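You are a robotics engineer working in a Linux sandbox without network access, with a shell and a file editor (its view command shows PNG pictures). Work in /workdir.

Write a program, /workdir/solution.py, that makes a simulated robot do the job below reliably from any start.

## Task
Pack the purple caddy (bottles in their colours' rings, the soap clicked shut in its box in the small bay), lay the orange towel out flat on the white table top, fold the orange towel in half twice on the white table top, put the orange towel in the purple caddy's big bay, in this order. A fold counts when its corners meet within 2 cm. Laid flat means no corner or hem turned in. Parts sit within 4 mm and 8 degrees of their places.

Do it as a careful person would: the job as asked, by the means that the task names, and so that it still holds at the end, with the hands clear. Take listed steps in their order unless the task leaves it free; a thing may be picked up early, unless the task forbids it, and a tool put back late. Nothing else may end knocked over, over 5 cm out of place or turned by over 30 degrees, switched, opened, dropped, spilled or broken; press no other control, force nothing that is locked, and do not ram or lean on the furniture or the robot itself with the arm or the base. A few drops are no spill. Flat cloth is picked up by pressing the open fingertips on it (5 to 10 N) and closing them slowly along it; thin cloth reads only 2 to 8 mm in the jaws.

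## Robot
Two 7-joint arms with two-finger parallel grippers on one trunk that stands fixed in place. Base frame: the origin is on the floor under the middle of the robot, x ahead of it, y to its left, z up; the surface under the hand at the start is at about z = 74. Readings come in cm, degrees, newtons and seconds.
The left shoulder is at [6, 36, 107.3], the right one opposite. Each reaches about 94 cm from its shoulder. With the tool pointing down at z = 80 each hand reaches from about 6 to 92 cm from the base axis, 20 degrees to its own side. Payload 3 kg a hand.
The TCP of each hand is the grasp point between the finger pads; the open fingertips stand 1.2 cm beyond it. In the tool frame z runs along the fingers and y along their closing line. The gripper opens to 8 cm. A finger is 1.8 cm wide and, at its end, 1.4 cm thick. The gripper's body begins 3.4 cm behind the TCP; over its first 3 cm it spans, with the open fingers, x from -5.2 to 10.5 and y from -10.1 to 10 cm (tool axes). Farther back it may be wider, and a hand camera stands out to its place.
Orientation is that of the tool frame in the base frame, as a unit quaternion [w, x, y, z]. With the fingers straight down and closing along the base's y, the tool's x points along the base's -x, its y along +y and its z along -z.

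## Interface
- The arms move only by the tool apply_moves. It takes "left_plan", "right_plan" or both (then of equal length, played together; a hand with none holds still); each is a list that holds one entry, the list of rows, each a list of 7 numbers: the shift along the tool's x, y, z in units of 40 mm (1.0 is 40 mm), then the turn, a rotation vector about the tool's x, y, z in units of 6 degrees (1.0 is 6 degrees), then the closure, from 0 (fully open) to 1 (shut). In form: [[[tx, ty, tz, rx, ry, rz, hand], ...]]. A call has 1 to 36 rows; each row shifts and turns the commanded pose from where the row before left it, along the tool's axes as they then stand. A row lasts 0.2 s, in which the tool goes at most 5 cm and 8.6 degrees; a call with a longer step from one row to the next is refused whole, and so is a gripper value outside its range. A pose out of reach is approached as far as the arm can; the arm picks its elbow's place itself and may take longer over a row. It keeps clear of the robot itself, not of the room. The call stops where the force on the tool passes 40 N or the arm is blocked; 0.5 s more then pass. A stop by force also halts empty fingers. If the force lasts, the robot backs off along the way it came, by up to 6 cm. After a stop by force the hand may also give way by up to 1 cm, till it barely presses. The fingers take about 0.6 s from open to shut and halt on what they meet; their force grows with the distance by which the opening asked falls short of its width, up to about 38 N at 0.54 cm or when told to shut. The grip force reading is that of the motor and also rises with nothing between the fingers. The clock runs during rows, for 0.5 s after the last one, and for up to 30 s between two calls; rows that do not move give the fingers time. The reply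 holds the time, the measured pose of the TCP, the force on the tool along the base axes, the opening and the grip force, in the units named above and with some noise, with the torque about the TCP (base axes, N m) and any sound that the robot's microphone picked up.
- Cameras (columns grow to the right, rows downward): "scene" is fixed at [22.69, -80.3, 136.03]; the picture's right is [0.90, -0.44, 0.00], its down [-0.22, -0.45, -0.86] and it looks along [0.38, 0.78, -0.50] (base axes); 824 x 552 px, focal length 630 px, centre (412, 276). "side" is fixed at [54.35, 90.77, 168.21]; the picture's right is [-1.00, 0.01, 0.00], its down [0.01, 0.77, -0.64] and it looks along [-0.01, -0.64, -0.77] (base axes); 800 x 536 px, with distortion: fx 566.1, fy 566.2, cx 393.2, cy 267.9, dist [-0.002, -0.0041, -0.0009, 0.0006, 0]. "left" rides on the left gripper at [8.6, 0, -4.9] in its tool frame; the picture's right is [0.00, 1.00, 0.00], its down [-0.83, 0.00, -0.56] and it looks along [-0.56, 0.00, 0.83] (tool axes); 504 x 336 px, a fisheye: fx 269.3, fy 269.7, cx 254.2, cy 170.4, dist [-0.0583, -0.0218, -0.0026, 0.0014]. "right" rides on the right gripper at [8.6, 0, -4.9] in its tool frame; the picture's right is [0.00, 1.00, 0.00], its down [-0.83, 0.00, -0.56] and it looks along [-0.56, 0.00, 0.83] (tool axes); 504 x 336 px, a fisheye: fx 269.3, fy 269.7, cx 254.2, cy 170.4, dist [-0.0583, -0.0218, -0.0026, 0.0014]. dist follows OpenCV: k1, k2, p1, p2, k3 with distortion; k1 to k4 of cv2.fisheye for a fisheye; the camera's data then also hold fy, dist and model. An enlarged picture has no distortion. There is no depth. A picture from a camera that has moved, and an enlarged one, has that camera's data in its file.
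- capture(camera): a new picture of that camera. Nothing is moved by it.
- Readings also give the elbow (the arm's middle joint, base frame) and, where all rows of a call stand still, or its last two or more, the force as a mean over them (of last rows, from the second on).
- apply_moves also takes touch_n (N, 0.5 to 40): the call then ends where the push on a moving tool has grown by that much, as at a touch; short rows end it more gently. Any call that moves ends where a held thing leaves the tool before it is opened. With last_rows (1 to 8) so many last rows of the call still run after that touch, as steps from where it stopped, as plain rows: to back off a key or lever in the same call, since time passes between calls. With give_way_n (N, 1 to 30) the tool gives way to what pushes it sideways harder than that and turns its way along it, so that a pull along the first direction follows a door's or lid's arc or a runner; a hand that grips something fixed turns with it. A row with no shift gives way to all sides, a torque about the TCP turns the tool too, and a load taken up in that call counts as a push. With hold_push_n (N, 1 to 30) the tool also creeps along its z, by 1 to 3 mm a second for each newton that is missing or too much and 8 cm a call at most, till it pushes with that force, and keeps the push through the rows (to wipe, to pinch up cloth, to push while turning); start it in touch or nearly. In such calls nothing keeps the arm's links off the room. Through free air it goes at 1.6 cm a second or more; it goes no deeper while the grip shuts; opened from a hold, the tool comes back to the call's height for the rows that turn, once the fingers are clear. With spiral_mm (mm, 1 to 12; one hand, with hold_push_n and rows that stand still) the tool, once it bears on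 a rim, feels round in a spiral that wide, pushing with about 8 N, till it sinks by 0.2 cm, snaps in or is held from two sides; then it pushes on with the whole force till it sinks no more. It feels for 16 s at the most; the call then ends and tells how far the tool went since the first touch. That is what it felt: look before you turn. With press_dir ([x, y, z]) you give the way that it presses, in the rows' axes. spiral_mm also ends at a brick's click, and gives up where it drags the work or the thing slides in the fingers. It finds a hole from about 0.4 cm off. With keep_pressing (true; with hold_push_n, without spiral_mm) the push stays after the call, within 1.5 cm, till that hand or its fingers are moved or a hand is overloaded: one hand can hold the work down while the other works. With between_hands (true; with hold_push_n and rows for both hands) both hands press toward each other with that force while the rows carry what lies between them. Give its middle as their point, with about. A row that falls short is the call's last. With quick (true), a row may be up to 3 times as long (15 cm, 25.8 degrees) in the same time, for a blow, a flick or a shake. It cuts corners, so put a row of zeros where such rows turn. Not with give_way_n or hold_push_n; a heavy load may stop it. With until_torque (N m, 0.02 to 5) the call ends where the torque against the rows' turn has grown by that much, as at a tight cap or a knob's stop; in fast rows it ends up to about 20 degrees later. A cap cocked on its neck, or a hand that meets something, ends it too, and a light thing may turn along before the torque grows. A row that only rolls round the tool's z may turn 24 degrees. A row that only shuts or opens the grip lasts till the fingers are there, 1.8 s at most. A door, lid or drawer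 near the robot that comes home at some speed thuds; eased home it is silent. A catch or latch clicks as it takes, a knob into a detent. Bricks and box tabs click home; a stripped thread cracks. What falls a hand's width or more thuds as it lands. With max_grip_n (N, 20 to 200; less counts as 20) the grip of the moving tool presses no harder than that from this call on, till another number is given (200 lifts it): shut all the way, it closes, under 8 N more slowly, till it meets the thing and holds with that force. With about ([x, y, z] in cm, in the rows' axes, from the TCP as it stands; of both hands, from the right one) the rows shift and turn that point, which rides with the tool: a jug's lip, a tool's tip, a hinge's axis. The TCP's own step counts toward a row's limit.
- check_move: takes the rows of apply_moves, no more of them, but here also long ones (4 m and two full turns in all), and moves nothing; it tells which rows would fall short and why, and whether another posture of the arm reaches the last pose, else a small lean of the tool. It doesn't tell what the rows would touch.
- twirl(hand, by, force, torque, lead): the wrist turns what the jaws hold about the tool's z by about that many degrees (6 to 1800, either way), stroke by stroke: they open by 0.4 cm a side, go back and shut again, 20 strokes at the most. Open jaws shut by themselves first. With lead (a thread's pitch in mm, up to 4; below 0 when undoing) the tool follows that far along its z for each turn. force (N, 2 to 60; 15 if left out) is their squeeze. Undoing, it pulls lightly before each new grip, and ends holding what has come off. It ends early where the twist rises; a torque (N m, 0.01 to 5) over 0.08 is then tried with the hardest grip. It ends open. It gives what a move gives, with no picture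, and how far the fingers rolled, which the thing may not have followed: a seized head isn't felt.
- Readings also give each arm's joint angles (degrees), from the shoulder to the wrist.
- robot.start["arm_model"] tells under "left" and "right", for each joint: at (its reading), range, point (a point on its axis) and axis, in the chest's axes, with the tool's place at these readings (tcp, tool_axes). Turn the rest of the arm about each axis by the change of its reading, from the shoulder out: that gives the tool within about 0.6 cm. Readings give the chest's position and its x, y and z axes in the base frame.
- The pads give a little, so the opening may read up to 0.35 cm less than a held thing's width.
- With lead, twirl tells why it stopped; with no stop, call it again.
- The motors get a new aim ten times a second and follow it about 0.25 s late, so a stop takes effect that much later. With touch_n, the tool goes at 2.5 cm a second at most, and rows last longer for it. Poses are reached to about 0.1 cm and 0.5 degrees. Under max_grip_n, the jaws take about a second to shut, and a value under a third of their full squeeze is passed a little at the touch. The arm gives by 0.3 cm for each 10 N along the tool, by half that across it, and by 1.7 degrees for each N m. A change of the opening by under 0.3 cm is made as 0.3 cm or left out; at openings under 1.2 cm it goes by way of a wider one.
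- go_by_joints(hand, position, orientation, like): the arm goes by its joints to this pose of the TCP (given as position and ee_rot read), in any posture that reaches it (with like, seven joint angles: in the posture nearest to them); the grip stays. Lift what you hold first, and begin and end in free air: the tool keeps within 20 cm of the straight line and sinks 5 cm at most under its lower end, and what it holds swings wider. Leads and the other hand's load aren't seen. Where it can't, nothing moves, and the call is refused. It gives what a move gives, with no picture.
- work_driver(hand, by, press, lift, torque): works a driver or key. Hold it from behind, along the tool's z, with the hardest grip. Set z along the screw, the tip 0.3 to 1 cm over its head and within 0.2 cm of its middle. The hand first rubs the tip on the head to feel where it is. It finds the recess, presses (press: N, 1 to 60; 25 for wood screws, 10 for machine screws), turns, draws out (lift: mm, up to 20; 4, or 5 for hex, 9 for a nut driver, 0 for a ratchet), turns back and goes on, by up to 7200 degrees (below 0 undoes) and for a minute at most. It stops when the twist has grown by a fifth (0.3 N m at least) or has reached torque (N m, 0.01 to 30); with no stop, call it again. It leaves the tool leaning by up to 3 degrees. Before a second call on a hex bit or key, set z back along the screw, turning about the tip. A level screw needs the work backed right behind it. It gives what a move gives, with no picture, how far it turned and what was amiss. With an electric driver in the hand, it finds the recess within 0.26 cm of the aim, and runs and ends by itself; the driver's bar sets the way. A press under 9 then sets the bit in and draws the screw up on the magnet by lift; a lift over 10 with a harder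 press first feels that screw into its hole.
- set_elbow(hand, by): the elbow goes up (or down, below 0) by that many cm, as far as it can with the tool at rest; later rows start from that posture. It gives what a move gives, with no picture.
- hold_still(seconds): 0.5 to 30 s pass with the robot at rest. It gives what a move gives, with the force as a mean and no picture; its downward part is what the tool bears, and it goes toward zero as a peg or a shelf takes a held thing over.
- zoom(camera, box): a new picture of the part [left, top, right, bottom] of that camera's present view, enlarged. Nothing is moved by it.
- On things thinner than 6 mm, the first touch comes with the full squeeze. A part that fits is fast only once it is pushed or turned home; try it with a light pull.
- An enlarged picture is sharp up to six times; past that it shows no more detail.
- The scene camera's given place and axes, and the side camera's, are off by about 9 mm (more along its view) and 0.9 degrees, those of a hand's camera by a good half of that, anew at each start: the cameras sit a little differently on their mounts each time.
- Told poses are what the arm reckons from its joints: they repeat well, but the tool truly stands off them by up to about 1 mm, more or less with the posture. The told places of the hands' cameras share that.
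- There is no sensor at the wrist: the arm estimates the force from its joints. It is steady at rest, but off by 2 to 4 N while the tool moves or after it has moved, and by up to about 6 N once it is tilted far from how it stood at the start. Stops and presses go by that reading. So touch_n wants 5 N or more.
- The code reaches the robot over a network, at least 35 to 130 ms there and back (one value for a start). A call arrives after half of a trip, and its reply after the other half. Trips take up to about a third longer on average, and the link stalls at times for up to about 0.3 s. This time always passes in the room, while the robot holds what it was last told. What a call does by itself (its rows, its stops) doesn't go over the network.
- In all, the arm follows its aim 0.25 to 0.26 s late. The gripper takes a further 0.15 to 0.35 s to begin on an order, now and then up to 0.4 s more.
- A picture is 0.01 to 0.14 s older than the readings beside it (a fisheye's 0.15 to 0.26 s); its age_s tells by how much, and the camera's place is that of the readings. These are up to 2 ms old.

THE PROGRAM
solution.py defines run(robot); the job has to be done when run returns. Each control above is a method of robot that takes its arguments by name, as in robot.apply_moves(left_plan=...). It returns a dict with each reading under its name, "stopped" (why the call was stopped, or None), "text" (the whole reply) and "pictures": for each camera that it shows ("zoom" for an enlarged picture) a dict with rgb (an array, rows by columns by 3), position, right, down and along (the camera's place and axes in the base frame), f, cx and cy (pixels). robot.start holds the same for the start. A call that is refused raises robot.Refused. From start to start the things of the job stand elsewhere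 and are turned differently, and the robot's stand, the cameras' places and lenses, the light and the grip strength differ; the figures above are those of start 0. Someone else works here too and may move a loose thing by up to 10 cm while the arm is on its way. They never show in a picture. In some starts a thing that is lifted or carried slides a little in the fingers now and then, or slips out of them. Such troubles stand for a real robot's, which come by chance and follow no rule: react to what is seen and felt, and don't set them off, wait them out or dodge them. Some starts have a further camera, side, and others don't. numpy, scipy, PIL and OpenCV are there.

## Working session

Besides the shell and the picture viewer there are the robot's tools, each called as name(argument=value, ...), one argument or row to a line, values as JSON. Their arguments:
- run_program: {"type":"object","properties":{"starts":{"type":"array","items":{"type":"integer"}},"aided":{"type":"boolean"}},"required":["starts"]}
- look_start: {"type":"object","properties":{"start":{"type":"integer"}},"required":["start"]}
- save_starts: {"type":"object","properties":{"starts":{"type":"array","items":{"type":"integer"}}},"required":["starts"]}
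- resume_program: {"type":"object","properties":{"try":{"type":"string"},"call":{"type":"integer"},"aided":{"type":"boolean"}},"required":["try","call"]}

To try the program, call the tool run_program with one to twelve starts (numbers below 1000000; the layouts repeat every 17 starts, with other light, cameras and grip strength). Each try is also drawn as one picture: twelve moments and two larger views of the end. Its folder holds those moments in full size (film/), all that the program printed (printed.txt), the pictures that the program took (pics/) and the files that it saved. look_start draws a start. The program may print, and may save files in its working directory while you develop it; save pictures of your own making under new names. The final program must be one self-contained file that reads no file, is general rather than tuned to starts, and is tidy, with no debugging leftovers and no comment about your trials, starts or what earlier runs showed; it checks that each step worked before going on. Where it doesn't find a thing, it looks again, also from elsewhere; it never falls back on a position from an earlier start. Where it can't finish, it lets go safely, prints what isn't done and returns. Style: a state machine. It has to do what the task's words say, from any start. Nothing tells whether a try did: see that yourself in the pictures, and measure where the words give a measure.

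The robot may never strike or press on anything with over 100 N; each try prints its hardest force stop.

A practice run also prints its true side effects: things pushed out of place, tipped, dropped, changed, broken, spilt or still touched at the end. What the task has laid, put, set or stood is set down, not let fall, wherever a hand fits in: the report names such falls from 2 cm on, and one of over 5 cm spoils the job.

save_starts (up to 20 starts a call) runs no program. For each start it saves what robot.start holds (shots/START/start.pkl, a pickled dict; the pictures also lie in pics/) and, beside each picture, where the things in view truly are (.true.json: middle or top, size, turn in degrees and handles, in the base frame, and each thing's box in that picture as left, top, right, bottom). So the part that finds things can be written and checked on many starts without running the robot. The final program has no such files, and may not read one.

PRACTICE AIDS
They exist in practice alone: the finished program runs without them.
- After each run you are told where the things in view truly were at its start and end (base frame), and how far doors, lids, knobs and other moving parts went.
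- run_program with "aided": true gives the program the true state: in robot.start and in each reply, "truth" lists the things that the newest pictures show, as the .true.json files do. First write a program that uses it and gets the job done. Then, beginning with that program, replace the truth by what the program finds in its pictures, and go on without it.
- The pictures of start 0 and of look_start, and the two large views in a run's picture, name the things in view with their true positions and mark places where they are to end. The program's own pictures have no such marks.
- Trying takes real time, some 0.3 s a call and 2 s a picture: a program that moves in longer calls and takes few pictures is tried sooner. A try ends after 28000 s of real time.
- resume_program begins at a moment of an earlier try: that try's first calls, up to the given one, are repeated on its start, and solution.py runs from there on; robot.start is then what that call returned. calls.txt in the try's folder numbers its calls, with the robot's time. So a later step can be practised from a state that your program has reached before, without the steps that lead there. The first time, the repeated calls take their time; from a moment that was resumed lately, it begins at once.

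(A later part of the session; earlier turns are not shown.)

```bash
cd /workdir; cat dev/job.py; cat dev/dbg.py
```

```text
# -------------------------------------------------------- the state machine

class State(Enum):
    """Each state has its method in Job, which does the step, checks it and returns the next state."""
    LOOK_ROUND = auto()
    PACK_BOTTLE = auto()
    PACK_SOAP = auto()
    PUT_LID_ON = auto()
    CLICK_LID = auto()
    PACK_BOX = auto()
    CHECK_CADDY = auto()
    REVIEW_TABLE = auto()
    JUDGE_TOWEL = auto()
    RETRIEVE = auto()
    SPREAD = auto()
    SMOOTH = auto()
    FOLD = auto()
    STOW = auto()
    CHECK_BAY = auto()
    REGAIN_TOWEL = auto()
    GIVE_UP = auto()
    END = auto()


MOST_SETBACKS, MOST_STEPS = 20, 140
MOST_SETBACKS, MOST_STEPS = 8, 44  # DBG
BOX_TOLERANCES = (0.28, 0.35, 0.45)          # for the first setting down of the soap box, the second, and later ones


class Job:
    def __init__(self, robot):
        self.rig, self.world = Rig(robot), World()
        self.hands = Hands(self.rig, self.world)
        self.survey = Survey(self.rig, self.world, self.hands)
        self.packing = Packing(self.rig, self.world, self.hands)
        self.fingers = Fingers(self.rig, self.world, self.hands)
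        self.spreading = Spreading(self.rig, self.world, self.fingers)
        self.folding = Folding(self.rig, self.world, self.fingers)
        self.surveyed = self.clicked = self.packed = self.flat = self.stowed = False
        self.box_tries = self.smoothings = self.folds = 0
        self.cloth = None             # the towel as it was last judged

    def run(self, state=State.LOOK_ROUND):
        steps = setbacks = 0
        while state is not State.END:
            if steps > MOST_STEPS or setbacks > MOST_SETBACKS:
                state = State.GIVE_UP
            steps += 1
            log('STATE', state.name, self.rig.state['time_s'])  # DBG
            try:
                state = getattr(self, state.name.lower())()
            except Exception as setback:        # whatever it was, the hands must not be left as they are
                print(f"{state.name}: {setback}")
                st(self.rig, 'SETBACK ' + repr(setback))  # DBG
                if not isinstance(setback, Setback): log('SETBACK', __import__('traceback').format_exc())  # DBG
                setbacks += 1
                state = self.after_setback(state)
        self.report()

    def after_setback(self, state):
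        if state is State.GIVE_UP:
            return State.END
        if not self.packed:
            return State.REVIEW_TABLE if self.surveyed else State.LOOK_ROUND
        return State.REGAIN_TOWEL

    def look_round(self):
        self.survey.first_look()
        self.surveyed = True
        return self.next_to_pack()

    def next_to_pack(self):
        loose = self.world.loose
        steps = ((State.PACK_BOTTLE, any(bottle.name in loose for bottle in BOTTLES)), (State.PACK_SOAP, SOAP.name in loose),
                 (State.PUT_LID_ON, LID.name in loose), (State.CLICK_LID, not self.clicked), (State.PACK_BOX, BOX.name in loose))
        return next((state for state, due in steps if due), State.CHECK_CADDY)

    def pack_bottle(self):
        self.packing.bottle(next(bottle for bottle in BOTTLES if bottle.name in self.world.loose))
        return self.next_to_pack()

    def pack_soap(self):
        self.packing.soap()
        return self.next_to_pack()

    def put_lid_on(self):
        self.packing.lid()
        return self.next_to_pack()

    def click_lid(self):
        self.packing.click()
        self.clicked = True
        return self.next_to_pack()

    def pack_box(self):
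        self.packing.box()
        self.box_tries += 1
        return State.CHECK_CADDY

    def check_caddy(self):
        tolerance = BOX_TOLERANCES[min(self.box_tries, len(BOX_TOLERANCES)) - 1]
        if not self.packing.check(self.survey.inspect_caddy(), tolerance):
            return State.PACK_BOX
        self.packed, self.world.towel = True, []
        log('PACKED')  # DBG
        _pickle.dump((self.rig.mounts, self.world.low, self.world.high, self.world.caddy.p, self.world.caddy.yaw, self.world.rings), open('world.pkl', 'wb'))  # DBG
        return State.JUDGE_TOWEL

    def review_table(self):
        for hand in HANDS:
            self.hands.let_go(hand)
        self.survey.review()
        return self.next_to_pack()

    def judge_towel(self):
        """Looks at how the towel lies, which is the check of the step before, and goes on from there."""
        cloth = self.cloth = self.fingers.overview(CLOTH_Z + 0.5 * self.folds)
        on_table = not self.folding.on_caddy(cloth)
        if on_table and self.folds == 2 and cloth.lies_as(TOWEL_WIDTH / 2, TOWEL_LENGTH / 2, [1.5, 2.0], [1.8, 1.6], 2.5):
            return State.STOW
        if on_table and self.folds == 1 and cloth.lies_as(TOWEL_WIDTH / 2, TOWEL_LENGTH, [1.5, 2.0], [1.3, 2.3], 2.5):
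            return State.FOLD
        self.folds = 0
        self.flat = (self.smoothings > 0 and cloth.share > 0.95
                     and cloth.lies_as(TOWEL_WIDTH, TOWEL_LENGTH, [1.2, 1.2], [2.0, 2.0], 1.3))
        if self.flat:
            return State.FOLD
        if cloth.share > 0.75 and cloth.lies_as(TOWEL_WIDTH, TOWEL_LENGTH, [8.0, 8.0], [3.0, 3.0], 3.0) and self.smoothings < 3:
            return State.SMOOTH
        self.smoothings = 0
        return State.SPREAD if on_table else State.RETRIEVE

    def retrieve(self):
        self.folding.retrieve()
        return State.JUDGE_TOWEL

    def spread(self):
        if self.fingers.holding:
            self.spreading.step()
        else:
            self.spreading.begin(self.cloth)
        return State.SPREAD if self.fingers.holding else State.JUDGE_TOWEL

    def smooth(self):
        self.smoothings += 1
        self.spreading.smooth(self.cloth.sheet())
        return State.JUDGE_TOWEL

    def fold(self):
        (self.folding.second if self.folds else self.folding.first)(self.cloth.sheet())
        self.folds += 1
        return State.JUDGE_TOWEL

    def stow(self):
        self.folding.stow(self.cloth.sheet())
        return State.CHECK_BAY

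    def check_bay(self):
        self.folding.check_stowed()
        self.stowed = True
        return State.END

    def regain_towel(self):
        """The spreading goes on from any grip that is left; a towel that was being folded or carried is set down."""
        fingers = self.fingers
        fingers.forget_lost()
        if fingers.holding and self.flat:
            fingers.release(list(fingers.holding))
        return State.SPREAD if fingers.holding else State.JUDGE_TOWEL

    def give_up(self):
        if self.packed:
            self.fingers.forget_lost()
        if self.fingers.holding:
            self.fingers.set_down()
        for hand in HANDS:
            self.hands.let_go(hand)
        return State.END

    def report(self):
        steps = {"packing the caddy": self.packed, "laying the towel flat": self.flat,
                 "folding it twice": self.folds == 2, "putting it in the big bay": self.stowed}
        undone = [step for step, done in steps.items() if not done]
        print("Not done: " + ", ".join(undone) + "." if undone else "The job is done.")


def run(robot):
    Job(robot).run()

# ---- development helpers
import time as _time, pickle as _pickle
_T0 = _time.time()
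def log(*a):
    print('[%4.0f]' % (_time.time() - _T0), *[_r(x) for x in a], flush=True, file=_LOG)
_LOG = open('log.txt', 'a') if __name__ != 'lib' else None
def _r(x):
    if isinstance(x, np.ndarray): return np.round(x, 2).tolist()
    if isinstance(x, (list, tuple)): return [_r(y) for y in x]
    return round(float(x), 2) if isinstance(x, (float, np.floating)) else x
def truth(rig, cam='scene'):
    r = rig.robot.capture(camera=cam)
    return {t['name']: t for t in r.get('truth', [])}
def st(rig, tag, hands=HANDS):
    log(tag, rig.state['time_s'], *[f"{h[0]} {rig.state[h+'_position']} F{rig.state[h+'_force']} w{rig.width(h)} J{np.round(rig.state[h+'_joint angles']).astype(int).tolist()}" for h in hands], rig.sounds, rig.state.get('stopped') and rig.state['stopped'][:90])
_NAMES = {'red bottle': 'rinse bottle', 'green bottle': 'shampoo bottle', 'soap': 'soap bar', 'soap box': 'soap box', 'lid': 'soap box lid', 'caddy': 'bath caddy'}
def true_of(rig, name):
    return {t['name']: t for t in rig.state.get('truth') or []}.get(_NAMES.get(name, name))
def report(rig, thing, tag):
    t = thing and true_of(rig, thing.name)
    if not t: return
    c = thing.place(UP * t['size'][2] / 2)
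    log('   error', thing.name, tag, c - t['centre'], 'yaw', 0. if thing.round else wrap(thing.yaw - t['yaw'] - 90 * (thing.name == 'caddy'), 180.), 'true tilt', t.get('tilt'), 'at', t['centre'])
_SHOWN = [0]
def show(rig, cloths, tag):
    t = true_of(rig, 'orange towel')
    ims = []
    for c in cloths:
        ch = c.chart
        im = (ch.rgb * 1.1).clip(0, 255).astype(np.uint8) // np.where(ch.seen, 1, 2).astype(np.uint8)[..., None]
        im = np.ascontiguousarray(im)
        cv2.drawContours(im, cv2.findContours(c.mask.astype(np.uint8), cv2.RETR_LIST, 1)[0], -1, (0, 0, 0), 1)
        px = lambda xy: tuple(int(v) for v in ((np.asarray(xy) - ch.low) / ch.cell)[::-1])
        for tip in c.tips(): cv2.line(im, px(tip.p), px(tip.p + 4 * tip.inward), (0, 0, 255), 2)
        for k, p in enumerate(t['own_corners'] if t else []):
            cv2.circle(im, px(ch.cast(np.array([p], float))[0]), 5, [(255, 0, 0), (0, 200, 0), (0, 160, 255), (255, 0, 255)][k], 2)
        ims.append(im[::-1, ::-1])
    _SHOWN[0] += 1
    cv2.imwrite('t%02d_%s.png' % (_SHOWN[0], tag), np.hstack(ims)[..., ::-1])
    if tag == 'over':
        c = list(cloths)[0]; s = c.sheet()
        log('  cloth', _SHOWN[0], 'share', c.share, 'whole', c.whole, 'sides', s.sides, 'gaps', [c.gap(p) for p in s.corners], 'corners', s.corners,
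            'TRUE', t and (t.get('lies_open'), t['top_z'], t['own_corners']))
def true_corners(rig, tag):
    t = true_of(rig, 'orange towel')
    if t: log('   TRUE', tag, t['own_corners'], t.get('lies_open'), t['top_z'])
```

```bash
cd /workdir; cat dev/towel.py
```

```text
# ----------------------------------------------------------- handling cloth

PINCH_OPENING = 6.5
TOUCH_Z = CLOTH_Z + TIP       # the TCP's height with the fingertips on one layer
HOVER_Z = 89.0


class Fingers:
    """Looking at the towel, pinching it and letting go of it."""

    def __init__(self, rig, world, hands):
        self.rig, self.world, self.hands = rig, world, hands
        self.holding = []             # the hands that hold the towel, the older grip first

    @property
    def site(self):
        """Where the middle of the spread towel's near hem is to lie."""
        world = self.world
        return np.array([max(world.low[0] + 4.0, 41.0), (world.caddy.points[:, 1].max() + world.high[1]) / 2 + 1.0])

    def lookout(self, hand, place=None):
        """A pose from which the hand's camera has this place, or its side of the site, right under it."""
        place = self.site + [TOWEL_WIDTH / 2, 18.0 * SIDE[hand]] if place is None else place
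        pose = Pose(at(place, 118.0), 0.0, np.array([-17.0, 0.0]))
        return pose.moved(unit(at(SHOULDER[hand] - pose.p, 0.0)) * max(3.0 - reach_margin(hand, pose), 0.0))

    def aside(self, hand):
        """Where a hand waits while the other one works."""
        return Pose(np.array([32.0, SIDE[hand] * max(SIDE[hand] * self.site[1] + 34.0, 42.0), 108.0]), -45.0 * SIDE[hand])

    def travel(self, goals):
        """Brings the hands to these poses together."""
        rig, hands = self.rig, self.hands
        for hand in goals:
            if hands.parked(hand):
                rig.go({hand: GATE[hand]})
        rig.go({hand: hands.route(hand, goal) for hand, goal in goals.items()})
        for hand in goals:
            rig.untwist(hand, 15.0)

    def look(self, hand, z=CLOTH_Z):
        cloth = Cloth(self.rig.look(hand), self.world.low, self.world.high, z)
        show(self.rig, [cloth], 'over' if self.rig.aim[hand].p[2] > 110 else 'close')  # DBG
        return cloth

    def glance(self):
        """The towel as the fixed camera shows it, which is good for its stripes but not for its place."""
        cloth = Cloth(View(self.rig.robot.capture(camera="scene")["pictures"]["scene"]), self.world.low, self.world.high)
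        show(self.rig, [cloth], 'close'); log('   glance', cloth.share, cloth.slant())  # DBG
        return cloth

    def overview(self, z=CLOTH_Z):
        """The towel from above: from over the site, or else from over the caddy."""
        for goals in ({hand: self.lookout(hand) for hand in HANDS}, {"right": self.lookout("right", self.world.caddy.p)}):
            self.travel(goals)
            cloths = [cloth for cloth in (self.look(hand, z) for hand in goals) if cloth.share > 0.0]
            if any(cloth.whole for cloth in cloths):
                break
        if not cloths:
            raise Setback("the towel is not to be seen")
        return max(cloths, key=lambda cloth: (cloth.whole, -norm(cloth.chart.view.p[:2] - cloth.border.mean(axis=0))))

    def pose_at(self, hand, xy, yaw, opening=PINCH_OPENING, z=TOUCH_Z):
        """The pose for a pinch there, leaned about the closing line where the reach needs it; None if there is none."""
        obstacles = self.world.obstacles()
        for angle in (0.0, 10.0, -10.0, 20.0, -20.0, 30.0, -30.0):
            pose = unwound(hand, Pose(at(xy, z), yaw, angle * direction(yaw)))
            if (min(reach_margin(hand, pose), reach_margin(hand, pose.at_height(FREE_Z))) > 0.7
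                    and obstacles.clearance(hand_points(pose, opening)) > 0.3):
                return pose
        return None

    def feel_down(self, hand, force, sink=0.0):
        """Lowers the fingertips on to the cloth, but never quite on to the bare table."""
        rig = self.rig
        floor = rig.aim[hand].raised(TABLE_Z + 0.2 - hand_points(rig.pose(hand), rig.opening[hand])[:, 2].min())
        rig.move({hand: floor}, 0.35, touch_n=force)
        if sink:
            rig.move({hand: floor.at_height(max(rig.aim[hand].p[2] - sink, floor.p[2]))})

    def press(self, poses, opening, sink):
        rig = self.rig
        rig.opening.update({hand: opening for hand in poses})
        rig.go({hand: pose.raised(4.0) for hand, pose in poses.items()})
        for hand in poses:
            self.feel_down(hand, 7.0, sink)
        st(rig, 'pressed', poses)  # DBG

    def pinch(self, poses, opening=PINCH_OPENING, sink=0.25):
        """Presses the open fingertips on the cloth and shuts them slowly along it."""
        self.press(poses, opening, sink)
        self.holding += list(poses)
        for rows in (6, 2):
            self.rig.grip({hand: 0.0 for hand in poses}, rows)
        st(self.rig, 'pinched', poses)  # DBG
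        self.check_hold()

    def check_hold(self, least=0.12):
        for hand in self.holding:
            if self.rig.width(hand) < least:
                raise Setback(f"the {hand} hand has no hold of the towel")

    def carry(self, stations, step=3.0):
        """Leads the hands with the towel through these stations, each a pose for every hand that moves."""
        self.rig.go({hand: [station[hand] for station in stations] for hand in stations[0]}, step)
        self.check_hold()

    def open(self, hands, opening=PINCH_OPENING, rows=4):
        self.rig.grip({hand: opening for hand in hands}, rows)
        self.rig.grip({hand: opening for hand in hands})
        self.holding = [hand for hand in self.holding if hand not in hands]

    def lift_off(self, hands):
        rig = self.rig
        rig.go({hand: rig.aim[hand].at_height(max(rig.aim[hand].p[2], FREE_Z)) for hand in hands}, 2.0)
        rig.opening.update({hand: FULL_OPENING for hand in hands})

    def release(self, hands):
        """Sets the fingertips down, opens them along the cloth and draws them up."""
        for hand in hands:
            self.feel_down(hand, 6.0)
        st(self.rig, 'set down', hands)  # DBG
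        self.open(hands)
        self.lift_off(hands)

    def set_down(self):
        """Lets go of the towel on the site, clear of the caddy and of the table's edges."""
        rig, hands = self.rig, list(self.holding)
        places = {hand: rig.aim[hand].p[:2].clip(self.site + [3.0, -18.0], self.site + [25.0, 18.0]) for hand in hands}
        rig.go({hand: [leaned_out(hand, at(xy, z), rig.aim[hand].yaw) for z in (max(rig.aim[hand].p[2], 86.0), 86.0)]
                for hand, xy in places.items()}, 2.0)
        self.release(hands)

    def take_anywhere(self, cloth, z=TOUCH_Z):
        """Pinches the towel as near its middle as a hand can get; returns that hand."""
        middle = cloth.border.mean(axis=0)
        for xy in sorted(cloth.chart.xy[cloth.mask][::97], key=lambda xy: norm(xy - middle)):
            for hand, yaw in ((hand, yaw) for hand in reversed(HANDS) for yaw in (0.0, 90.0, -90.0, 180.0)):
                pose = self.pose_at(hand, xy, yaw, z=z)
                if pose is not None:
                    self.travel({OTHER[hand]: self.aside(OTHER[hand])})
                    self.travel({hand: pose.at_height(FREE_Z)})
                    self.pinch({hand: pose})
                    return hand
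        raise Setback("the towel can't be reached")

    def forget_lost(self):
        """Opens and lifts the hands that have no hold."""
        rig = self.rig
        for hand in HANDS:
            if hand not in self.holding or rig.width(hand) < 0.12:
                self.open([hand])
                self.lift_off([hand])


PINCH_DEPTH = 4.0             # how far in from a tip the fingers take it
HEM_GAPS = (33.0, 41.0)       # so far apart are hands that hold the ends of a long hem
DIAGONAL_GAP = 45.5           # and from this far they hold opposite corners
HEM_DROP, DIAGONAL_DROP = 25.0, 21.5             # how far the towel hangs down from these lines
TWO_HAND_HANG, ONE_HAND_HANG = 110.0, 126.0      # heights at which it hangs free
TRAIL = ((0.0, ONE_HAND_HANG), (18.0, 116.0), (44.0, 89.0))       # way and height of the hand that draws it


class Spreading:
    """Lays the towel out. What hangs lowest is a corner, and trails flat when it is drawn over the table.
    So the hands take turns till they hold opposite corners, and from there get to the ends of a long hem."""

    def __init__(self, rig, world, fingers):
        self.rig, self.world, self.fingers = rig, world, fingers
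        self.way = None               # with a long hem in the hands: toward which side it is laid
        self.clean = {}               # hand: whether it holds one layer of a flat corner
        self.bunch = None             # where a grip was given up that was far from any corner

    def pose_for(self, hand, tip, turns=(0.0,)):
        poses = (self.fingers.pose_at(hand, tip.p + PINCH_DEPTH * tip.inward, heading(tip.inward) + spin) for spin in turns)
        return next((pose for pose in poses if pose is not None), None)

    def sight(self, hand, tip):
        """The tip as the hand sees it from close by."""
        near = [other for other in self.fingers.look(hand).tips() if norm(other.p - tip.p) < 4.5]
        if not near:
            raise Setback("the towel is not where it was")
        return near[0]

    def take(self, tips, turns=(0.0,)):
        """Looks at each tip from close by and pinches it."""
        self.fingers.travel({hand: self.pose_for(hand, tip, turns).at_height(FREE_Z) for hand, tip in tips.items()})
        seen = {hand: self.sight(hand, tip) for hand, tip in tips.items()}
        self.fingers.pinch({hand: self.pose_for(hand, seen[hand], turns) or self.pose_for(hand, tip, turns)
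                            for hand, tip in tips.items()})
        self.clean.update({hand: tip.flat and self.rig.width(hand) < 0.65 for hand, tip in seen.items()})
        log('   grips', self.clean, [tip.fill for tip in seen.values()])  # DBG

    def free_hem(self, cloth):
        """The ends of a long hem that lies straight and open, for the left and the right hand; None if there is none."""
        corners = [tip for tip in cloth.tips() if tip.flat]
        hems = []
        for left, right in ((a, b) for a in corners for b in corners if a.p[1] - b.p[1] > 15.0):
            along, length = unit(right.p - left.p), norm(right.p - left.p)
            square = all(0.4 < cosine < 0.92 for cosine in (left.inward @ along, -right.inward @ along))
            bow = max(cloth.gap(left.p + s * length * along) for s in np.linspace(0.1, 0.9, 9))
            if 39.0 < length < 48.0 and square and bow < 4.0 and self.pose_for("left", left) and self.pose_for("right", right):
                hems.append((bow - length, {"left": left, "right": right}))
        return min(hems, key=lambda hem: hem[0])[1] if hems else None

    def begin(self, cloth):
        """Takes a long hem if the towel lies nearly open, or else the tip that is most like a corner, or else its middle."""
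        fingers, hem = self.fingers, self.free_hem(cloth) if cloth.share > 0.7 else None
        shunned = cloth.border.mean(axis=0) if self.bunch is None else self.bunch
        self.way, self.clean, self.bunch = None, dict.fromkeys(HANDS, False), None
        log('   tips', [(tip.p, tip.fill) for tip in cloth.tips()], 'hem', hem and [t.p for t in hem.values()])  # DBG
        if hem is not None:
            self.take(hem)
            self.way = -np.sign(hem["left"].inward[0] + hem["right"].inward[0])
            return

        def doubt(option):
            hand, tip = option
            strain = abs(norm(tip.p - SHOULDER[hand][:2]) - 55.0)
            return tip.fill + 0.2 * (tip.fill < 0.19) - 0.01 * min(norm(tip.p - shunned), 15.0) + 0.001 * strain
        turns = (0.0, 180.0)
        options = [(hand, tip) for tip in cloth.tips() for hand in HANDS if self.pose_for(hand, tip, turns)]
        if options:
            hand, tip = min(options, key=doubt)
            fingers.travel({OTHER[hand]: fingers.aside(OTHER[hand])})
            self.take({hand: tip}, turns)
        else:
            fingers.take_anywhere(cloth)

    def trail(self):
        """Lets the towel hang from one hand, draws it over the table and takes the trailing corner with the other.
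        A towel that trails too short for two hands is let go of, to be taken by that corner."""
        rig, fingers = self.rig, self.fingers
        holder, self.way = fingers.holding[0], None
        free, side = OTHER[holder], SIDE[holder]
        start, way = fingers.site + [0.0, -7.0 - 9.0 * side], unit([26.0, 36.0 * side])
        fingers.travel({free: fingers.aside(free)})
        path = [leaned_out(holder, at(start + far * way, z), heading(-way)) for far, z in TRAIL]
        fingers.carry([{holder: rig.aim[holder].at_height(max(rig.aim[holder].p[2], 104.0))}, {holder: path[0]}])
        rig.untwist(holder, 15.0)
        rig.wait(1.0)
        fingers.carry([{holder: pose} for pose in path[1:]], 2.0)
        fingers.travel({free: Pose(at(start - 2.0 * way, 100.0), heading(way))})
        tips = sorted(fingers.look(free).tips(), key=lambda tip: tip.p @ way + 20.0 * tip.fill)
        spans = [(path[-1].p[:2] - tip.p) @ way for tip in tips]
        log('   trailing', [(tip.p, tip.fill) for tip in tips], spans)  # DBG
        for tip, span in zip(tips, spans):
            if span > max(24.0, spans[0] - 5.0) and self.pose_for(free, tip):
                return self.take({free: tip})
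        fingers.travel({free: fingers.aside(free)})
        fingers.set_down()
        self.bunch = rig.aim[holder].p[:2]

    def abreast(self, x, z, gap):
        """Both hands over the site, facing each other."""
        y = self.fingers.site[1]
        return {hand: leaned_out(hand, [x, y + SIDE[hand] * gap / 2, z], -90.0 * SIDE[hand], 1.0) for hand in HANDS}

    def gap(self):
        return norm(self.rig.aim["left"].p - self.rig.aim["right"].p)

    def stretch(self, way):
        """Lifts the towel to where its laying begins and draws it taut; returns how far the hands are apart then."""
        rig, fingers = self.rig, self.fingers
        x = fingers.site[0] + TOWEL_WIDTH / 2 - way * 16.0
        lifted = {hand: rig.aim[hand].raised(8.0).moved(1.5 * unit(rig.aim[OTHER[hand]].p - rig.aim[hand].p)) for hand in HANDS}
        fingers.carry([lifted, self.abreast(x, TWO_HAND_HANG, np.clip(self.gap() - 5.0, 20.0, 32.0))])
        for hand in HANDS:
            rig.untwist(hand, 12.0)
        rig.move(self.abreast(x, TWO_HAND_HANG, DIAGONAL_GAP + 1.5), 0.5, touch_n=6.0)
        st(rig, f'stretched {self.gap():.1f}')  # DBG
        fingers.check_hold()
        return self.gap()

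    def lay(self, way, drop):
        """Draws the hanging towel on to the site, away from the robot or toward it, on a slope that keeps its corners out."""
        middle, gap = self.fingers.site[0] + TOWEL_WIDTH / 2, min(self.gap() - 1.0, 44.0)
        stations = [self.abreast(middle + way * far, TABLE_Z + height, gap)
                    for far, height in ((-17.0, drop + 8.0), (-19.0, drop + 3.0), (-5.0, drop - 6.0), (10.5, 3.1))]
        self.fingers.carry(stations[:2], 2.0)
        self.rig.wait(1.5)
        self.fingers.carry(stations[2:], 2.0)
        st(self.rig, 'laid')  # DBG

    def change_corner(self):
        """From opposite corners the towel is laid as two flaps, one on the other. The better grip stays. The flap with
        its long hem in that grip has to be on top, which its stripes tell; the other hand goes to that flap's corner."""
        rig, fingers = self.rig, self.fingers
        free, keeper = sorted(fingers.holding, key=self.clean.get)
        way = 1.0
        self.lay(way, DIAGONAL_DROP)
        if fingers.glance().slant() * SIDE[keeper] > 0.0:
            way = -1.0
            self.lay(way, DIAGONAL_DROP)
        fingers.release([free])
        fingers.travel({free: fingers.lookout(free)})
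        cloth, kept = fingers.look(free), rig.aim[keeper].p[:2]
        log('   flaps', keeper, way, cloth.slant(), [(tip.p, tip.fill, norm(tip.p - kept)) for tip in cloth.tips()])  # DBG
        tips = [tip for tip in cloth.tips() if way * (kept - tip.p)[0] > 10.0 and 31.0 < norm(tip.p - kept) < 46.0
                and tip.fill < 0.37 and self.pose_for(free, tip)]
        if tips and cloth.slant() * SIDE[keeper] * way < 0.0:
            self.take({free: tips[0]})
            self.way = -way

    def step(self):
        """The next move with the towel in the hands."""
        fingers = self.fingers
        if len(fingers.holding) == 1:
            return self.trail()
        gap = self.stretch(self.way or 1.0)
        if self.way is not None and HEM_GAPS[0] < gap < HEM_GAPS[1]:
            self.lay(self.way, HEM_DROP)
            fingers.release(HANDS)
        elif self.way is None and gap >= DIAGONAL_GAP:
            self.change_corner()
        else:
            fingers.open(fingers.holding[:1], FULL_OPENING, 1)

    def draw_hem(self, corners, way, x):
        """Presses a fingertip on each end of the far or the near hem and draws it taut, to lie along this x."""
        rig, fingers, inset = self.rig, self.fingers, 2.5
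        goals = self.abreast(x - way * inset, TOUCH_Z, TOWEL_LENGTH - 2.0 * inset)
        guesses = {hand: Tip(corner, unit([-way, -SIDE[hand]]), 0.25) for hand, corner in corners.items()}

        def over(hand, tip):
            pose = leaned_out(hand, at(tip.p + inset * np.sqrt(2.0) * tip.inward, TOUCH_Z), goals[hand].yaw, 1.0)
            return replace(pose, lean=max(pose.lean, goals[hand].lean, key=norm))
        fingers.travel({hand: over(hand, tip).at_height(HOVER_Z) for hand, tip in guesses.items()})
        fingers.press({hand: over(hand, self.sight(hand, tip)) for hand, tip in guesses.items()}, 0.0, 0.1)
        rig.move({hand: replace(rig.aim[hand], p=at(goals[hand].p, rig.aim[hand].p[2])) for hand in HANDS}, 0.7)
        st(rig, 'drawn')  # DBG
        fingers.lift_off(HANDS)

    def smooth(self, sheet):
        """Draws the waves out of the open towel, by its far hem and then by its near hem, and leaves it on the site."""
        site, corners = self.fingers.site[0], {hand: sheet.near(hand) for hand in HANDS}
        near = max(site + 1.5, max(corner[0] for corner in corners.values())) + 1.0
        if near < site + 6.0:
            self.draw_hem({hand: sheet.far(hand) for hand in HANDS}, 1.0, near + TOWEL_WIDTH)
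            corners = {hand: np.array([near, corner[1]]) for hand, corner in corners.items()}
        self.draw_hem(corners, -1.0, site)


HEM_GRIP = 2.5                                 # how far in from a hem it is pinched for a fold
FLAP = HEM_GRIP + PINCH_OPENING / 2            # it comes to lie this far beyond the fingers
PINCH_DRAG = 2.7                               # the pinch draws the whole towel this far along
UNROLLING = ((3.5, 0.5), (9.0, 1.5))           # way and rise of the opened fingers that sweep the hem flat
INNER_GAIN = 1.0                               # the second fold pushes the inner layer out by twice this
STOWING = ((17.0, 21.0), (-6.0, 21.0), (-6.0, 12.0), (-3.0, 10.8), (3.6, 6.0), (4.0, 3.5))      # across the bay, and height
PACKET_SIZES = ((16.5, 10.5), (26.0, 17.0))    # least and greatest length and width of the folded towel's orange


class Folding:
    """Folds the flat towel, far hem on to near hem and then left end on to right end, and puts it in the caddy."""

    def __init__(self, rig, world, fingers):
        self.rig, self.world, self.fingers = rig, world, fingers

    def sight(self, hand, guess, outwards, z):
        """The corner near this place as the hand sees it from close by."""
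        corner = self.fingers.look(hand, z).corner(guess, np.array(outwards))
        log('   corner', hand, guess, corner)  # DBG
        true_corners(self.rig, '')  # DBG
        if corner is None or norm(corner - guess) > 3.0:
            raise Setback("the towel is not where it was")
        return corner

    def fold(self, way, corners, inset, shift, layers, height):
        """Turns a hem over along `way`. For each hand, `corners` gives the corner that it takes, the one that this
        is to meet and the side that they are on; `inset` is how far from that side it pinches. Returns where they meet."""
        rig, fingers = self.rig, self.fingers
        z, scoop = CLOTH_Z + 0.35 * (layers - 1), 3.0 * (layers - 1) * way

        def grip(hand, corner):
            side = corners[hand][2]
            pose = fingers.pose_at(hand, corner + HEM_GRIP * way - inset * side, heading(-side))
            if pose is None:
                raise Setback("the towel's hem is out of reach")
            return replace(pose, lean=pose.lean + scoop)

        def arc(shares, meets):
            ends = {hand: at(meets[hand] - FLAP * way - inset * side + shift, z + 2.0 * (z - TABLE_Z) + 1.6)
                    for hand, (_, _, side) in corners.items()}
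            return [{hand: start.moved((ends[hand] - start.p) * (1.0 - np.cos(np.pi * s)) / 2 + UP * height * np.sin(np.pi * s))
                     for hand, start in starts.items()} for s in shares]
        fingers.travel({hand: grip(hand, corner).at_height(HOVER_Z) for hand, (corner, _, _) in corners.items()})
        poses = {hand: grip(hand, self.sight(hand, corner, (-way, side), z)) for hand, (corner, _, side) in corners.items()}
        fingers.pinch(poses, sink=0.6)
        fingers.check_hold(0.1 + 0.27 * layers)
        starts = {hand: replace(rig.aim[hand], lean=poses[hand].lean - scoop) for hand in corners}
        meets = {hand: meet - PINCH_DRAG * way for hand, (_, meet, _) in corners.items()}
        fingers.carry(arc(np.linspace(0.1, 0.5, 5), meets), 2.0)
        meets = {hand: self.sight(hand, meets[hand], (way, side), z) for hand, (_, _, side) in corners.items()}
        stations = arc(np.linspace(0.6, 1.0, 5), meets)
        fingers.carry(stations, 2.0)
        for hand, pose in stations[-1].items():
            rig.settle(hand, pose)
        st(rig, 'turned over', corners)  # DBG
        fingers.open(corners, 4.0, 1)
        rig.go({hand: [rig.aim[hand].moved(at(far * way, rise)) for far, rise in UNROLLING] for hand in corners}, 0.4)
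        fingers.lift_off(corners)
        return meets

    def first(self, sheet):
        corners = {hand: (sheet.far(hand), sheet.near(hand), SIDE[hand] * sheet.left) for hand in HANDS}
        self.fold(-sheet.ahead, corners, 3.0, -INNER_GAIN * sheet.left, 1, 6.0)

    def second(self, sheet):
        self.fingers.travel({"right": self.fingers.aside("right")})
        corners = {"left": (sheet.near("left"), sheet.near("right"), -sheet.ahead)}
        meets = self.fold(-sheet.left, corners, TOWEL_WIDTH / 4, 1.5 * sheet.left, 2, 12.0)
        self.brush("left", meets["left"] + 1.8 * sheet.ahead, -sheet.left)

    def brush(self, hand, end, way):
        """Strokes the shut fingertips close over the top layer, which may have stayed curled back, out to its end."""
        rig = self.rig
        stroke = [leaned_out(hand, at(end + far * way, TOUCH_Z + 2.6), rig.aim[hand].yaw, 1.0) for far in (-12.0, 3.0)]
        rig.opening[hand] = 0.0
        rig.go({hand: [stroke[0].at_height(FREE_Z), stroke[0]]}, 3.0)
        rig.go({hand: stroke[1]}, 0.6)
        self.fingers.lift_off([hand])

    def stow(self, sheet):
        """Pinches the folded towel near its open side and draws it lengthways into the big bay, its closed side trailing."""
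        rig, fingers, caddy = self.rig, self.fingers, self.world.caddy
        hand, bay, yaw = "right", caddy.place(BIG_BAY)[:2], wrap(caddy.yaw, 180.0)

        def grip(corner):
            pose = fingers.pose_at(hand, corner - 11.5 * sheet.left + 5.0 * sheet.ahead, heading(sheet.left), FULL_OPENING)
            if pose is None:
                raise Setback("the folded towel is out of reach")
            return pose
        fingers.travel({"left": fingers.aside("left")})
        fingers.travel({hand: grip(sheet.near("left")).at_height(FREE_Z)})
        corner = self.sight(hand, sheet.near("left"), (sheet.left, -sheet.ahead), CLOTH_Z + 1.2)
        fingers.pinch({hand: grip(corner)}, FULL_OPENING)
        fingers.check_hold(1.5)
        path = [leaned_out(hand, at(bay + across * direction(yaw + 90.0), TABLE_Z + z), yaw, 1.0) for across, z in STOWING]
        fingers.carry([{hand: station} for station in [rig.aim[hand].at_height(path[0].p[2])] + path[:2]], 1.5)
        rig.wait(1.0)
        st(rig, 'over the bay', [hand])  # DBG
        fingers.carry([{hand: station} for station in path[2:-1]], 1.0)
        rig.move({hand: path[-1]}, 0.4, touch_n=6.0)
        st(rig, 'in the bay', [hand])  # DBG
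        fingers.check_hold()
        fingers.open([hand], FULL_OPENING)
        fingers.lift_off([hand])

    def view_of_bay(self):
        fingers = self.fingers
        fingers.travel({"left": fingers.aside("left")})
        fingers.travel({"right": fingers.lookout("right", self.world.caddy.place(BIG_BAY))})
        return fingers.look("right", CLOTH_Z + 1.8)

    def in_bay(self, cloth):
        """The towel's orange as places along and across the big bay, from its middle."""
        caddy = self.world.caddy
        return (cloth.chart.xy[cloth.orange] - caddy.place(BIG_BAY)[:2]) @ caddy.R[:2, :2]

    def on_caddy(self, cloth):
        return (abs(self.in_bay(cloth)) < BIG_BAY_SIZE / 2 + 1.0).all(axis=1).mean() > 0.4

    def check_stowed(self):
        cloth = self.view_of_bay()
        if not cloth.whole or cloth.share < 0.1:
            raise Setback("the towel is not to be seen in the big bay")
        ends = np.percentile(self.in_bay(cloth), [0.5, 99.5], axis=0)
        size = ends[1] - ends[0]
        log('   stowed', ends, size, cloth.share)  # DBG
        true_corners(self.rig, 'stowed')  # DBG
        if (abs(ends) > BIG_BAY_SIZE / 2 + 0.5).any() or (size < PACKET_SIZES[0]).any() or (size > PACKET_SIZES[1]).any():
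            raise Setback("the towel does not lie folded in the big bay")

    def retrieve(self):
        """Takes the towel out of the caddy, or off it, and sets it down on the site."""
        fingers = self.fingers
        hand = fingers.take_anywhere(self.view_of_bay(), TOUCH_Z + 1.6)
        fingers.carry([{hand: leaned_out(hand, at(self.rig.aim[hand].p, 108.0), self.rig.aim[hand].yaw)}], 2.0)
        fingers.set_down()
```

```bash
cd /workdir; cat dev/core.py dev/cloth.py
```

```text
"""Pack the caddy, then spread, fold and stow the towel.

Lengths are in cm and angles in degrees, in the robot's base frame.
"""
from dataclasses import dataclass, field, replace
from enum import Enum, auto

import cv2
import numpy as np
from scipy import ndimage
from scipy.optimize import least_squares
from scipy.spatial.transform import Rotation

HANDS = ("left", "right")
SIDE = {"left": 1.0, "right": -1.0}
OTHER = {"left": "right", "right": "left"}
SHOULDER = {h: np.array([6.0, 36.0 * SIDE[h], 107.3]) for h in HANDS}
TABLE_Z = 74.0
TIP = 1.2                    # the fingertips stand this far beyond the TCP
FULL_OPENING = 8.0
UP = np.array([0.0, 0.0, 1.0])
FINGERS_DOWN = np.diag([-1.0, 1.0, -1.0])


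class Setback(Exception):
    """A step did not work; the state machine looks again and goes on from there."""


# ---------------------------------------------------------------- geometry

def unit(v):
    v = np.asarray(v, float)
    return v / max(np.linalg.norm(v), 1e-9)


def norm(v):
    return float(np.linalg.norm(v))


def heading(v):
    return float(np.degrees(np.arctan2(v[1], v[0])))


def direction(angle):
    return np.array([np.cos(np.radians(angle)), np.sin(np.radians(angle))])


def wrap(angle, period=360.0):
    return (angle + period / 2) % period - period / 2


def at(xy, z):
    return np.array([xy[0], xy[1], z], float)


def turn(rotvec):
    return Rotation.from_rotvec(np.asarray(rotvec, float), degrees=True).as_matrix()


def turn_z(angle):
    return turn([0.0, 0.0, angle])


@dataclass(frozen=True)
class Pose:
    """A tool pose: place, turn about the vertical, and the way the fingertips lean."""
    p: np.ndarray
    yaw: float = 0.0
    lean: np.ndarray = field(default_factory=lambda: np.zeros(2))

    @property
    def R(self):
        return turn([self.lean[1], -self.lean[0], 0.0]) @ turn_z(self.yaw) @ FINGERS_DOWN

    @staticmethod
    def of(p, R):
        z = R[:, 2]
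        lean = unit(z[:2]) * np.degrees(np.arctan2(norm(z[:2]), -z[2]))
        level = turn([lean[1], -lean[0], 0.0]).T @ R
        return Pose(np.array(p, float), heading(-level[:, 0]), lean)

    def moved(self, shift):
        return replace(self, p=self.p + shift)

    def raised(self, height):
        return self.moved(UP * height)

    def at_height(self, z):
        return replace(self, p=at(self.p, z))

    def spun(self, angle):
        return Pose(self.p, self.yaw + angle, turn_z(angle)[:2, :2] @ self.lean)

    def toward(self, other, s):
        return Pose(self.p + s * (other.p - self.p), self.yaw + s * (other.yaw - self.yaw),
                    self.lean + s * (other.lean - self.lean))


def wrist_roll(hand, pose):
    """The tool's turn, counted from the middle of the last joint's range."""
    middle = heading(pose.p - 20.7 * pose.R[:, 2] - SHOULDER[hand]) - 45.0 * SIDE[hand]
    return wrap(pose.yaw - middle), middle


def unwound(hand, pose):
    roll, middle = wrist_roll(hand, pose)
    return replace(pose, yaw=middle + roll)


def reach_margin(hand, pose):
    """How easily the arm takes this pose, in cm; below zero it does not."""
    z = pose.R[:, 2]
    back = SHOULDER[hand] - (pose.p - 20.7 * z)
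    along = back @ z
    span = np.hypot(norm(back - along * z) - 8.8, along)
    across_trunk = -SIDE[hand] * heading(-back)
    return min(70.5 - span, (span - 14.0) / 3.0, (68.0 - across_trunk) / 2.0, (160.0 - abs(wrist_roll(hand, pose)[0])) / 3.0)


def leaned_out(hand, p, yaw, least=2.0):
    """A pose at p for carrying cloth: fingers down, or leaned away from the shoulder to get there."""
    away = unit((np.asarray(p) - SHOULDER[hand])[:2])
    poses = [Pose(np.array(p, float), yaw, away * angle) for angle in range(0, 50, 5)]
    return next((q for q in poses if reach_margin(hand, q) >= least), poses[-1])


# ------------------------------------------------------------------- robot

class Arm:
    """The joints of one arm, after the model that the robot gives of itself."""

    def __init__(self, hand, model, chest):
        self.hand, self.rest, self.limits = hand, np.array(model["at"]), np.array(model["range"])
        self.axes = np.array([unit(axis) for axis in model["axis"]])
        self.points = np.array(model["point"] + [model["tcp"]]) + chest
        self.tool = Rotation.from_matrix(np.array(model["tool_axes"]).T).as_matrix()

    def forward(self, joints):
        """The tool's place and axes, and their rates with the joints."""
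        R, axes, points = np.eye(3), [], [self.points[0]]
        turns = turn(self.axes * (joints - self.rest)[:, None])
        for axis, step, link in zip(self.axes, turns, np.diff(self.points, axis=0)):
            axes.append(R @ axis)
            R = R @ step
            points.append(points[-1] + R @ link)
        rates = np.cross(axes, points[-1] - np.array(points[:-1]))
        return points[-1], R @ self.tool, np.hstack([rates / 30.0, axes]).T

    def posture(self, pose):
        """Joint angles for this pose with the elbow up and the arm as little twisted as can be."""
        pose, side = unwound(self.hand, pose), SIDE[self.hand]
        azimuth = heading(pose.p - 20.7 * pose.R[:, 2] - SHOULDER[self.hand])
        joints = np.array([-side * azimuth, 20.0, 0.0, 110.0, 0.0, 50.0, side * (pose.yaw - azimuth)])
        twist = np.diag([0.0, 0.0, 0.01, 0.0, 0.01, 0.0, 0.0])
        for _ in range(25):
            p, R, rates = self.forward(joints)
            error = np.r_[(pose.p - p) / 30.0, Rotation.from_matrix(pose.R @ R.T).as_rotvec()]
            change = np.linalg.lstsq(np.vstack([rates, twist, 0.02 * np.eye(7)]),
                                     np.r_[error, -twist @ np.radians(joints), np.zeros(7)], rcond=None)[0]
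            joints = joints + np.degrees(change) * min(1.0, 0.4 / max(abs(change).max(), 1e-9))
        return joints


class Rig:
    """The two arms, driven by poses instead of rows."""

    def __init__(self, robot):
        self.robot = robot
        self.state = dict(robot.start)
        self.opening = {h: FULL_OPENING if self.width(h) > 1.5 else 0.0 for h in HANDS}
        self.aim = {h: self.pose(h) for h in HANDS}
        self.sounds = ""
        self.mounts = {h: np.zeros(6) for h in HANDS}
        self.arms = {h: Arm(h, robot.start["arm_model"][h], robot.start["chest position"]) for h in HANDS}

    def pose(self, hand):
        w, x, y, z = self.state[hand + "_ee_rot"]
        R = Rotation.from_quat([x, y, z, w]).as_matrix()
        return unwound(hand, Pose.of(self.state[hand + "_position"], R))

    def width(self, hand):
        return self.state[hand + "_gripper_width"]

    def joints(self, hand):
        return np.array(self.state[hand + "_joint angles"])

    def force(self, hand):
        return np.array(self.state[hand + "_force"])

    def note(self, reply):
        self.state.update(reply)
        self.sounds += " ".join(line for line in reply["text"].lower().splitlines() if line.startswith("heard"))
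        return reply

    def row(self, hand, a, b):
        Ra = a.R
        spin = Rotation.from_matrix(Ra.T @ b.R).as_rotvec(degrees=True)
        closure = max(0.0, 1.0 - self.opening[hand] / FULL_OPENING)
        return [float(v) for v in (*(Ra.T @ (b.p - a.p) / 4.0), *(spin / 6.0), closure)]

    def play(self, plans, **options):
        """Runs the rows; returns why they stopped early, or None."""
        for first in range(0, len(next(iter(plans.values()))), 36):
            rows = {h + "_plan": [plan[first:first + 36]] for h, plan in plans.items()}
            reply = self.note(self.robot.apply_moves(**rows, **options))
            if reply["stopped"]:
                return reply["stopped"]
        return None

    def move(self, paths, step=4.5, **options):
        """Leads each hand through its poses, all hands in step."""
        paths = {h: [unwound(h, q) for q in (path if isinstance(path, list) else [path])]
                 for h, path in paths.items()}
        now = {h: self.aim[h] for h in paths}
        plans = {h: [] for h in paths}
        for k in range(len(next(iter(paths.values())))):
            count = max(max(norm(path[k].p - now[h].p) / step,
                            np.hypot(path[k].yaw - now[h].yaw, norm(path[k].lean - now[h].lean)) / 8.0)
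                        for h, path in paths.items())
            count = max(1, int(np.ceil(count)))
            for h, path in paths.items():
                line = [now[h].toward(path[k], i / count) for i in range(count + 1)]
                plans[h] += [self.row(h, a, b) for a, b in zip(line, line[1:])]
                now[h] = path[k]
        stopped = self.play(plans, **options)
        for h in paths:
            reached = self.pose(h)
            arrived = not stopped and norm(reached.p - now[h].p) < 0.6
            self.aim[h] = now[h] if arrived and "hold_push_n" not in options else reached
        return stopped

    def go(self, paths, step=4.5, **options):
        """A move through free air that has to arrive."""
        goals = {h: path[-1] if isinstance(path, list) else path for h, path in paths.items()}
        for attempt in (paths, goals):
            stopped = self.move(attempt, step, **options)
            if stopped or all(norm(self.pose(h).p - goal.p) < 1.0 for h, goal in goals.items()):
                break
        for h, goal in goals.items():
            if stopped or norm(self.pose(h).p - goal.p) > 1.5:
                raise Setback(f"the {h} hand did not get to {np.round(goal.p, 1)}: {stopped}")

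    def untwist(self, hand, tolerance=20.0):
        """Brings the arm, which winds up on its ways, back to its plain posture. Only in free air."""
        pose = self.aim[hand]
        plain = self.arms[hand].posture(pose)
        if abs(plain - self.joints(hand)).max() > tolerance:
            x, y, z, w = Rotation.from_matrix(pose.R).as_quat()
            try:
                self.note(self.robot.go_by_joints(hand=hand, position=pose.p.tolist(),
                                                  orientation=[w, x, y, z], like=plain.tolist()))
            except self.robot.Refused as refusal:
                print(f"the {hand} arm keeps its posture: {refusal}")

    def settle(self, hand, goal):
        """Takes out what is left between the tool and its goal."""
        for _ in range(2):
            error = goal.p - self.pose(hand).p
            if norm(error) < 0.04:
                break
            self.move({hand: replace(goal, p=self.aim[hand].p + error)})

    def grip(self, openings, rows=1, **options):
        """Drives the jaws to these openings, spread over so many rows."""
        plans = {}
        for h, opening in openings.items():
            steps = np.linspace(self.opening[h] if opening < self.opening[h] else self.width(h),
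                                opening, rows + 1)[1:].clip(0.0, FULL_OPENING)
            plans[h] = [[0.0] * 6 + [float(1.0 - w / FULL_OPENING)] for w in steps]
            self.opening[h] = opening
        self.play(plans, **options)

    def wait(self, seconds):
        self.note(self.robot.hold_still(seconds=seconds))

    def look(self, hand):
        """A picture from this hand's camera, taken once the arm has come to rest."""
        self.wait(0.5)
        picture = self.note(self.robot.capture(camera=hand))["pictures"][hand]
        return View(picture, self.mounts[hand], self.width(hand))


# ------------------------------------------------------------ seeing cloth

TOWEL_LENGTH, TOWEL_WIDTH = 45.7, 27.7
CLOTH_Z = TABLE_Z + 0.4


@dataclass(frozen=True, eq=False)
class Tip:
    """A point of the towel's outline. `fill` is the cloth's share of a circle round it: a quarter at a flat corner."""
    p: np.ndarray
    inward: np.ndarray
    fill: float

    @property
    def flat(self):
        return 0.21 < self.fill < 0.34


@dataclass(frozen=True, eq=False)
class Sheet:
    """Cloth that lies as a rectangle, or nearly. Its corners go round from near right by far right to near left."""
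    corners: np.ndarray

    @property
    def centre(self):
        return self.corners.mean(axis=0)

    @property
    def ahead(self):
        return unit(self.corners[1] + self.corners[2] - 2.0 * self.centre)

    @property
    def left(self):
        return direction(heading(self.ahead) + 90.0)

    @property
    def sides(self):
        """The lengths of the right, far, left and near side."""
        return np.linalg.norm(np.roll(self.corners, -1, axis=0) - self.corners, axis=1)

    def near(self, hand):
        return self.corners[3 if hand == "left" else 0]

    def far(self, hand):
        return self.corners[2 if hand == "left" else 1]


class Cloth:
    """The towel as one view shows it from above, taken to lie at height z."""

    def __init__(self, view, low, high, z=CLOTH_Z):
        self.chart = chart = Chart(view, low - 3.0, high + 3.0, 0.2, UP * z)
        parts = chart.parts(chart.mask("orange", 0.3), 5.0, 15.0) + [np.zeros_like(chart.seen)]
        on_table = ((chart.xy > low + 0.5) & (chart.xy < high - 0.5)).all(axis=2)
        self.orange = parts[0]
        both = self.orange | self.cream(on_table & chart.seen)
        self.mask = ndimage.binary_fill_holes(~chart.grown(~chart.grown(both, 0.7), 0.7))
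        self.border = chart.border(self.mask) if self.mask.any() else np.zeros((0, 2))
        self.share = self.mask.sum() * chart.cell ** 2 / (TOWEL_LENGTH * TOWEL_WIDTH)
        self.whole = not (chart.grown(self.mask, 1.0) & ~chart.seen).any()

    def cream(self, table):
        """The stripes beside the orange: they are a little warmer in colour than the table near them."""
        chart, orange = self.chart, self.orange
        red, _, blue = cv2.split(cv2.GaussianBlur(chart.rgb, (0, 0), 0.2 / chart.cell))
        warmth = (red - blue) / (red + blue + 1.0)
        beside = chart.grown(orange, 2.5)
        bare = (table & ~beside & (chart.saturation < 0.18)).astype(np.float32)
        total, weight = (cv2.GaussianBlur(image, (0, 0), 2.0 / chart.cell) for image in (warmth * bare, bare))
        cream = table & beside & ~orange & (warmth - total / (weight + 1e-4) > 0.033)
        return chart.grown(~chart.grown(~cream, 0.45), 0.45)

    def slant(self):
        """How the stripes on top run: near 1 from near right to far left, near -1 from near left to far right."""
        inner = ~self.chart.grown(~self.mask, 1.2)
        dx, dy = (change[inner] for change in np.gradient(cv2.GaussianBlur(self.orange.astype(np.float32), (0, 0), 2.0)))
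        return float(-2.0 * (dx @ dy) / (dx @ dx + dy @ dy + 1e-6))

    def tips(self):
        """The points that stick out, the sharpest first."""
        chart, found = self.chart, []
        disc = chart.disc(4.0).astype(np.float32)
        fills = cv2.filter2D((self.mask | ~chart.seen).astype(np.float32), -1, disc / disc.sum())[chart.cells(self.border)]
        inside = chart.xy[self.mask]
        for k in np.argsort(fills):
            p = self.border[k]
            if fills[k] < 0.41 and all(norm(p - tip.p) > 5.0 for tip in found):
                near = inside[np.linalg.norm(inside - p, axis=1) < 5.0]
                found.append(Tip(p, unit(near.mean(axis=0) - p), float(fills[k])))
        return found

    def corner(self, guess, outwards, reach=7.0):
        """Where the two hems meet that face these ways near the guess; None if they don't both show."""
        points = self.border[~self.chart.grown(~self.chart.seen, 0.6)[self.chart.cells(self.border)]]
        offsets = (points - guess) @ np.transpose(outwards)
        hems = [offsets[(offsets[:, 1 - k] > -reach) & (offsets[:, 1 - k] < -1.5) & (offsets[:, k] > offsets[:, 1 - k])
                        & (offsets[:, k] < reach), k] for k in (0, 1)]
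        if min(len(hem) for hem in hems) < 8:
            return None
        return guess + np.array([np.median(hem) + self.chart.cell / 2 for hem in hems]) @ outwards

    def sheet(self):
        """The four-cornered shape round the towel."""
        *_, angle = cv2.minAreaRect(self.border.astype(np.float32))
        axes = np.array([direction(wrap(angle, 90.0) + quarter) for quarter in (0.0, 90.0)])
        corners = []
        for signs in ((-1, -1), (1, -1), (1, 1), (-1, 1)):
            outwards = axes * np.array(signs)[:, None]
            corner = self.border[np.argmax(self.border @ outwards.sum(axis=0))]
            for _ in range(2):
                found = self.corner(corner, outwards)
                corner = corner if found is None else found
            corners.append(corner)
        return Sheet(np.array(corners))

    def gap(self, point):
        """How far this point is from the towel's outline."""
        return float(np.linalg.norm(self.border - point, axis=1).min(initial=np.inf))

    def lies_as(self, width, length, short, over, blunt):
        """Whether the towel fills a rectangle of this size: its sides no more than so much short or over,
        and no corner more than so much blunt."""
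        sheet = self.sheet()
        excess = sheet.sides - [width, length, width, length]
        return (self.whole and (excess > -np.array(short * 2)).all() and (excess < over * 2).all()
                and max(self.gap(corner) for corner in sheet.corners) < blunt)
```

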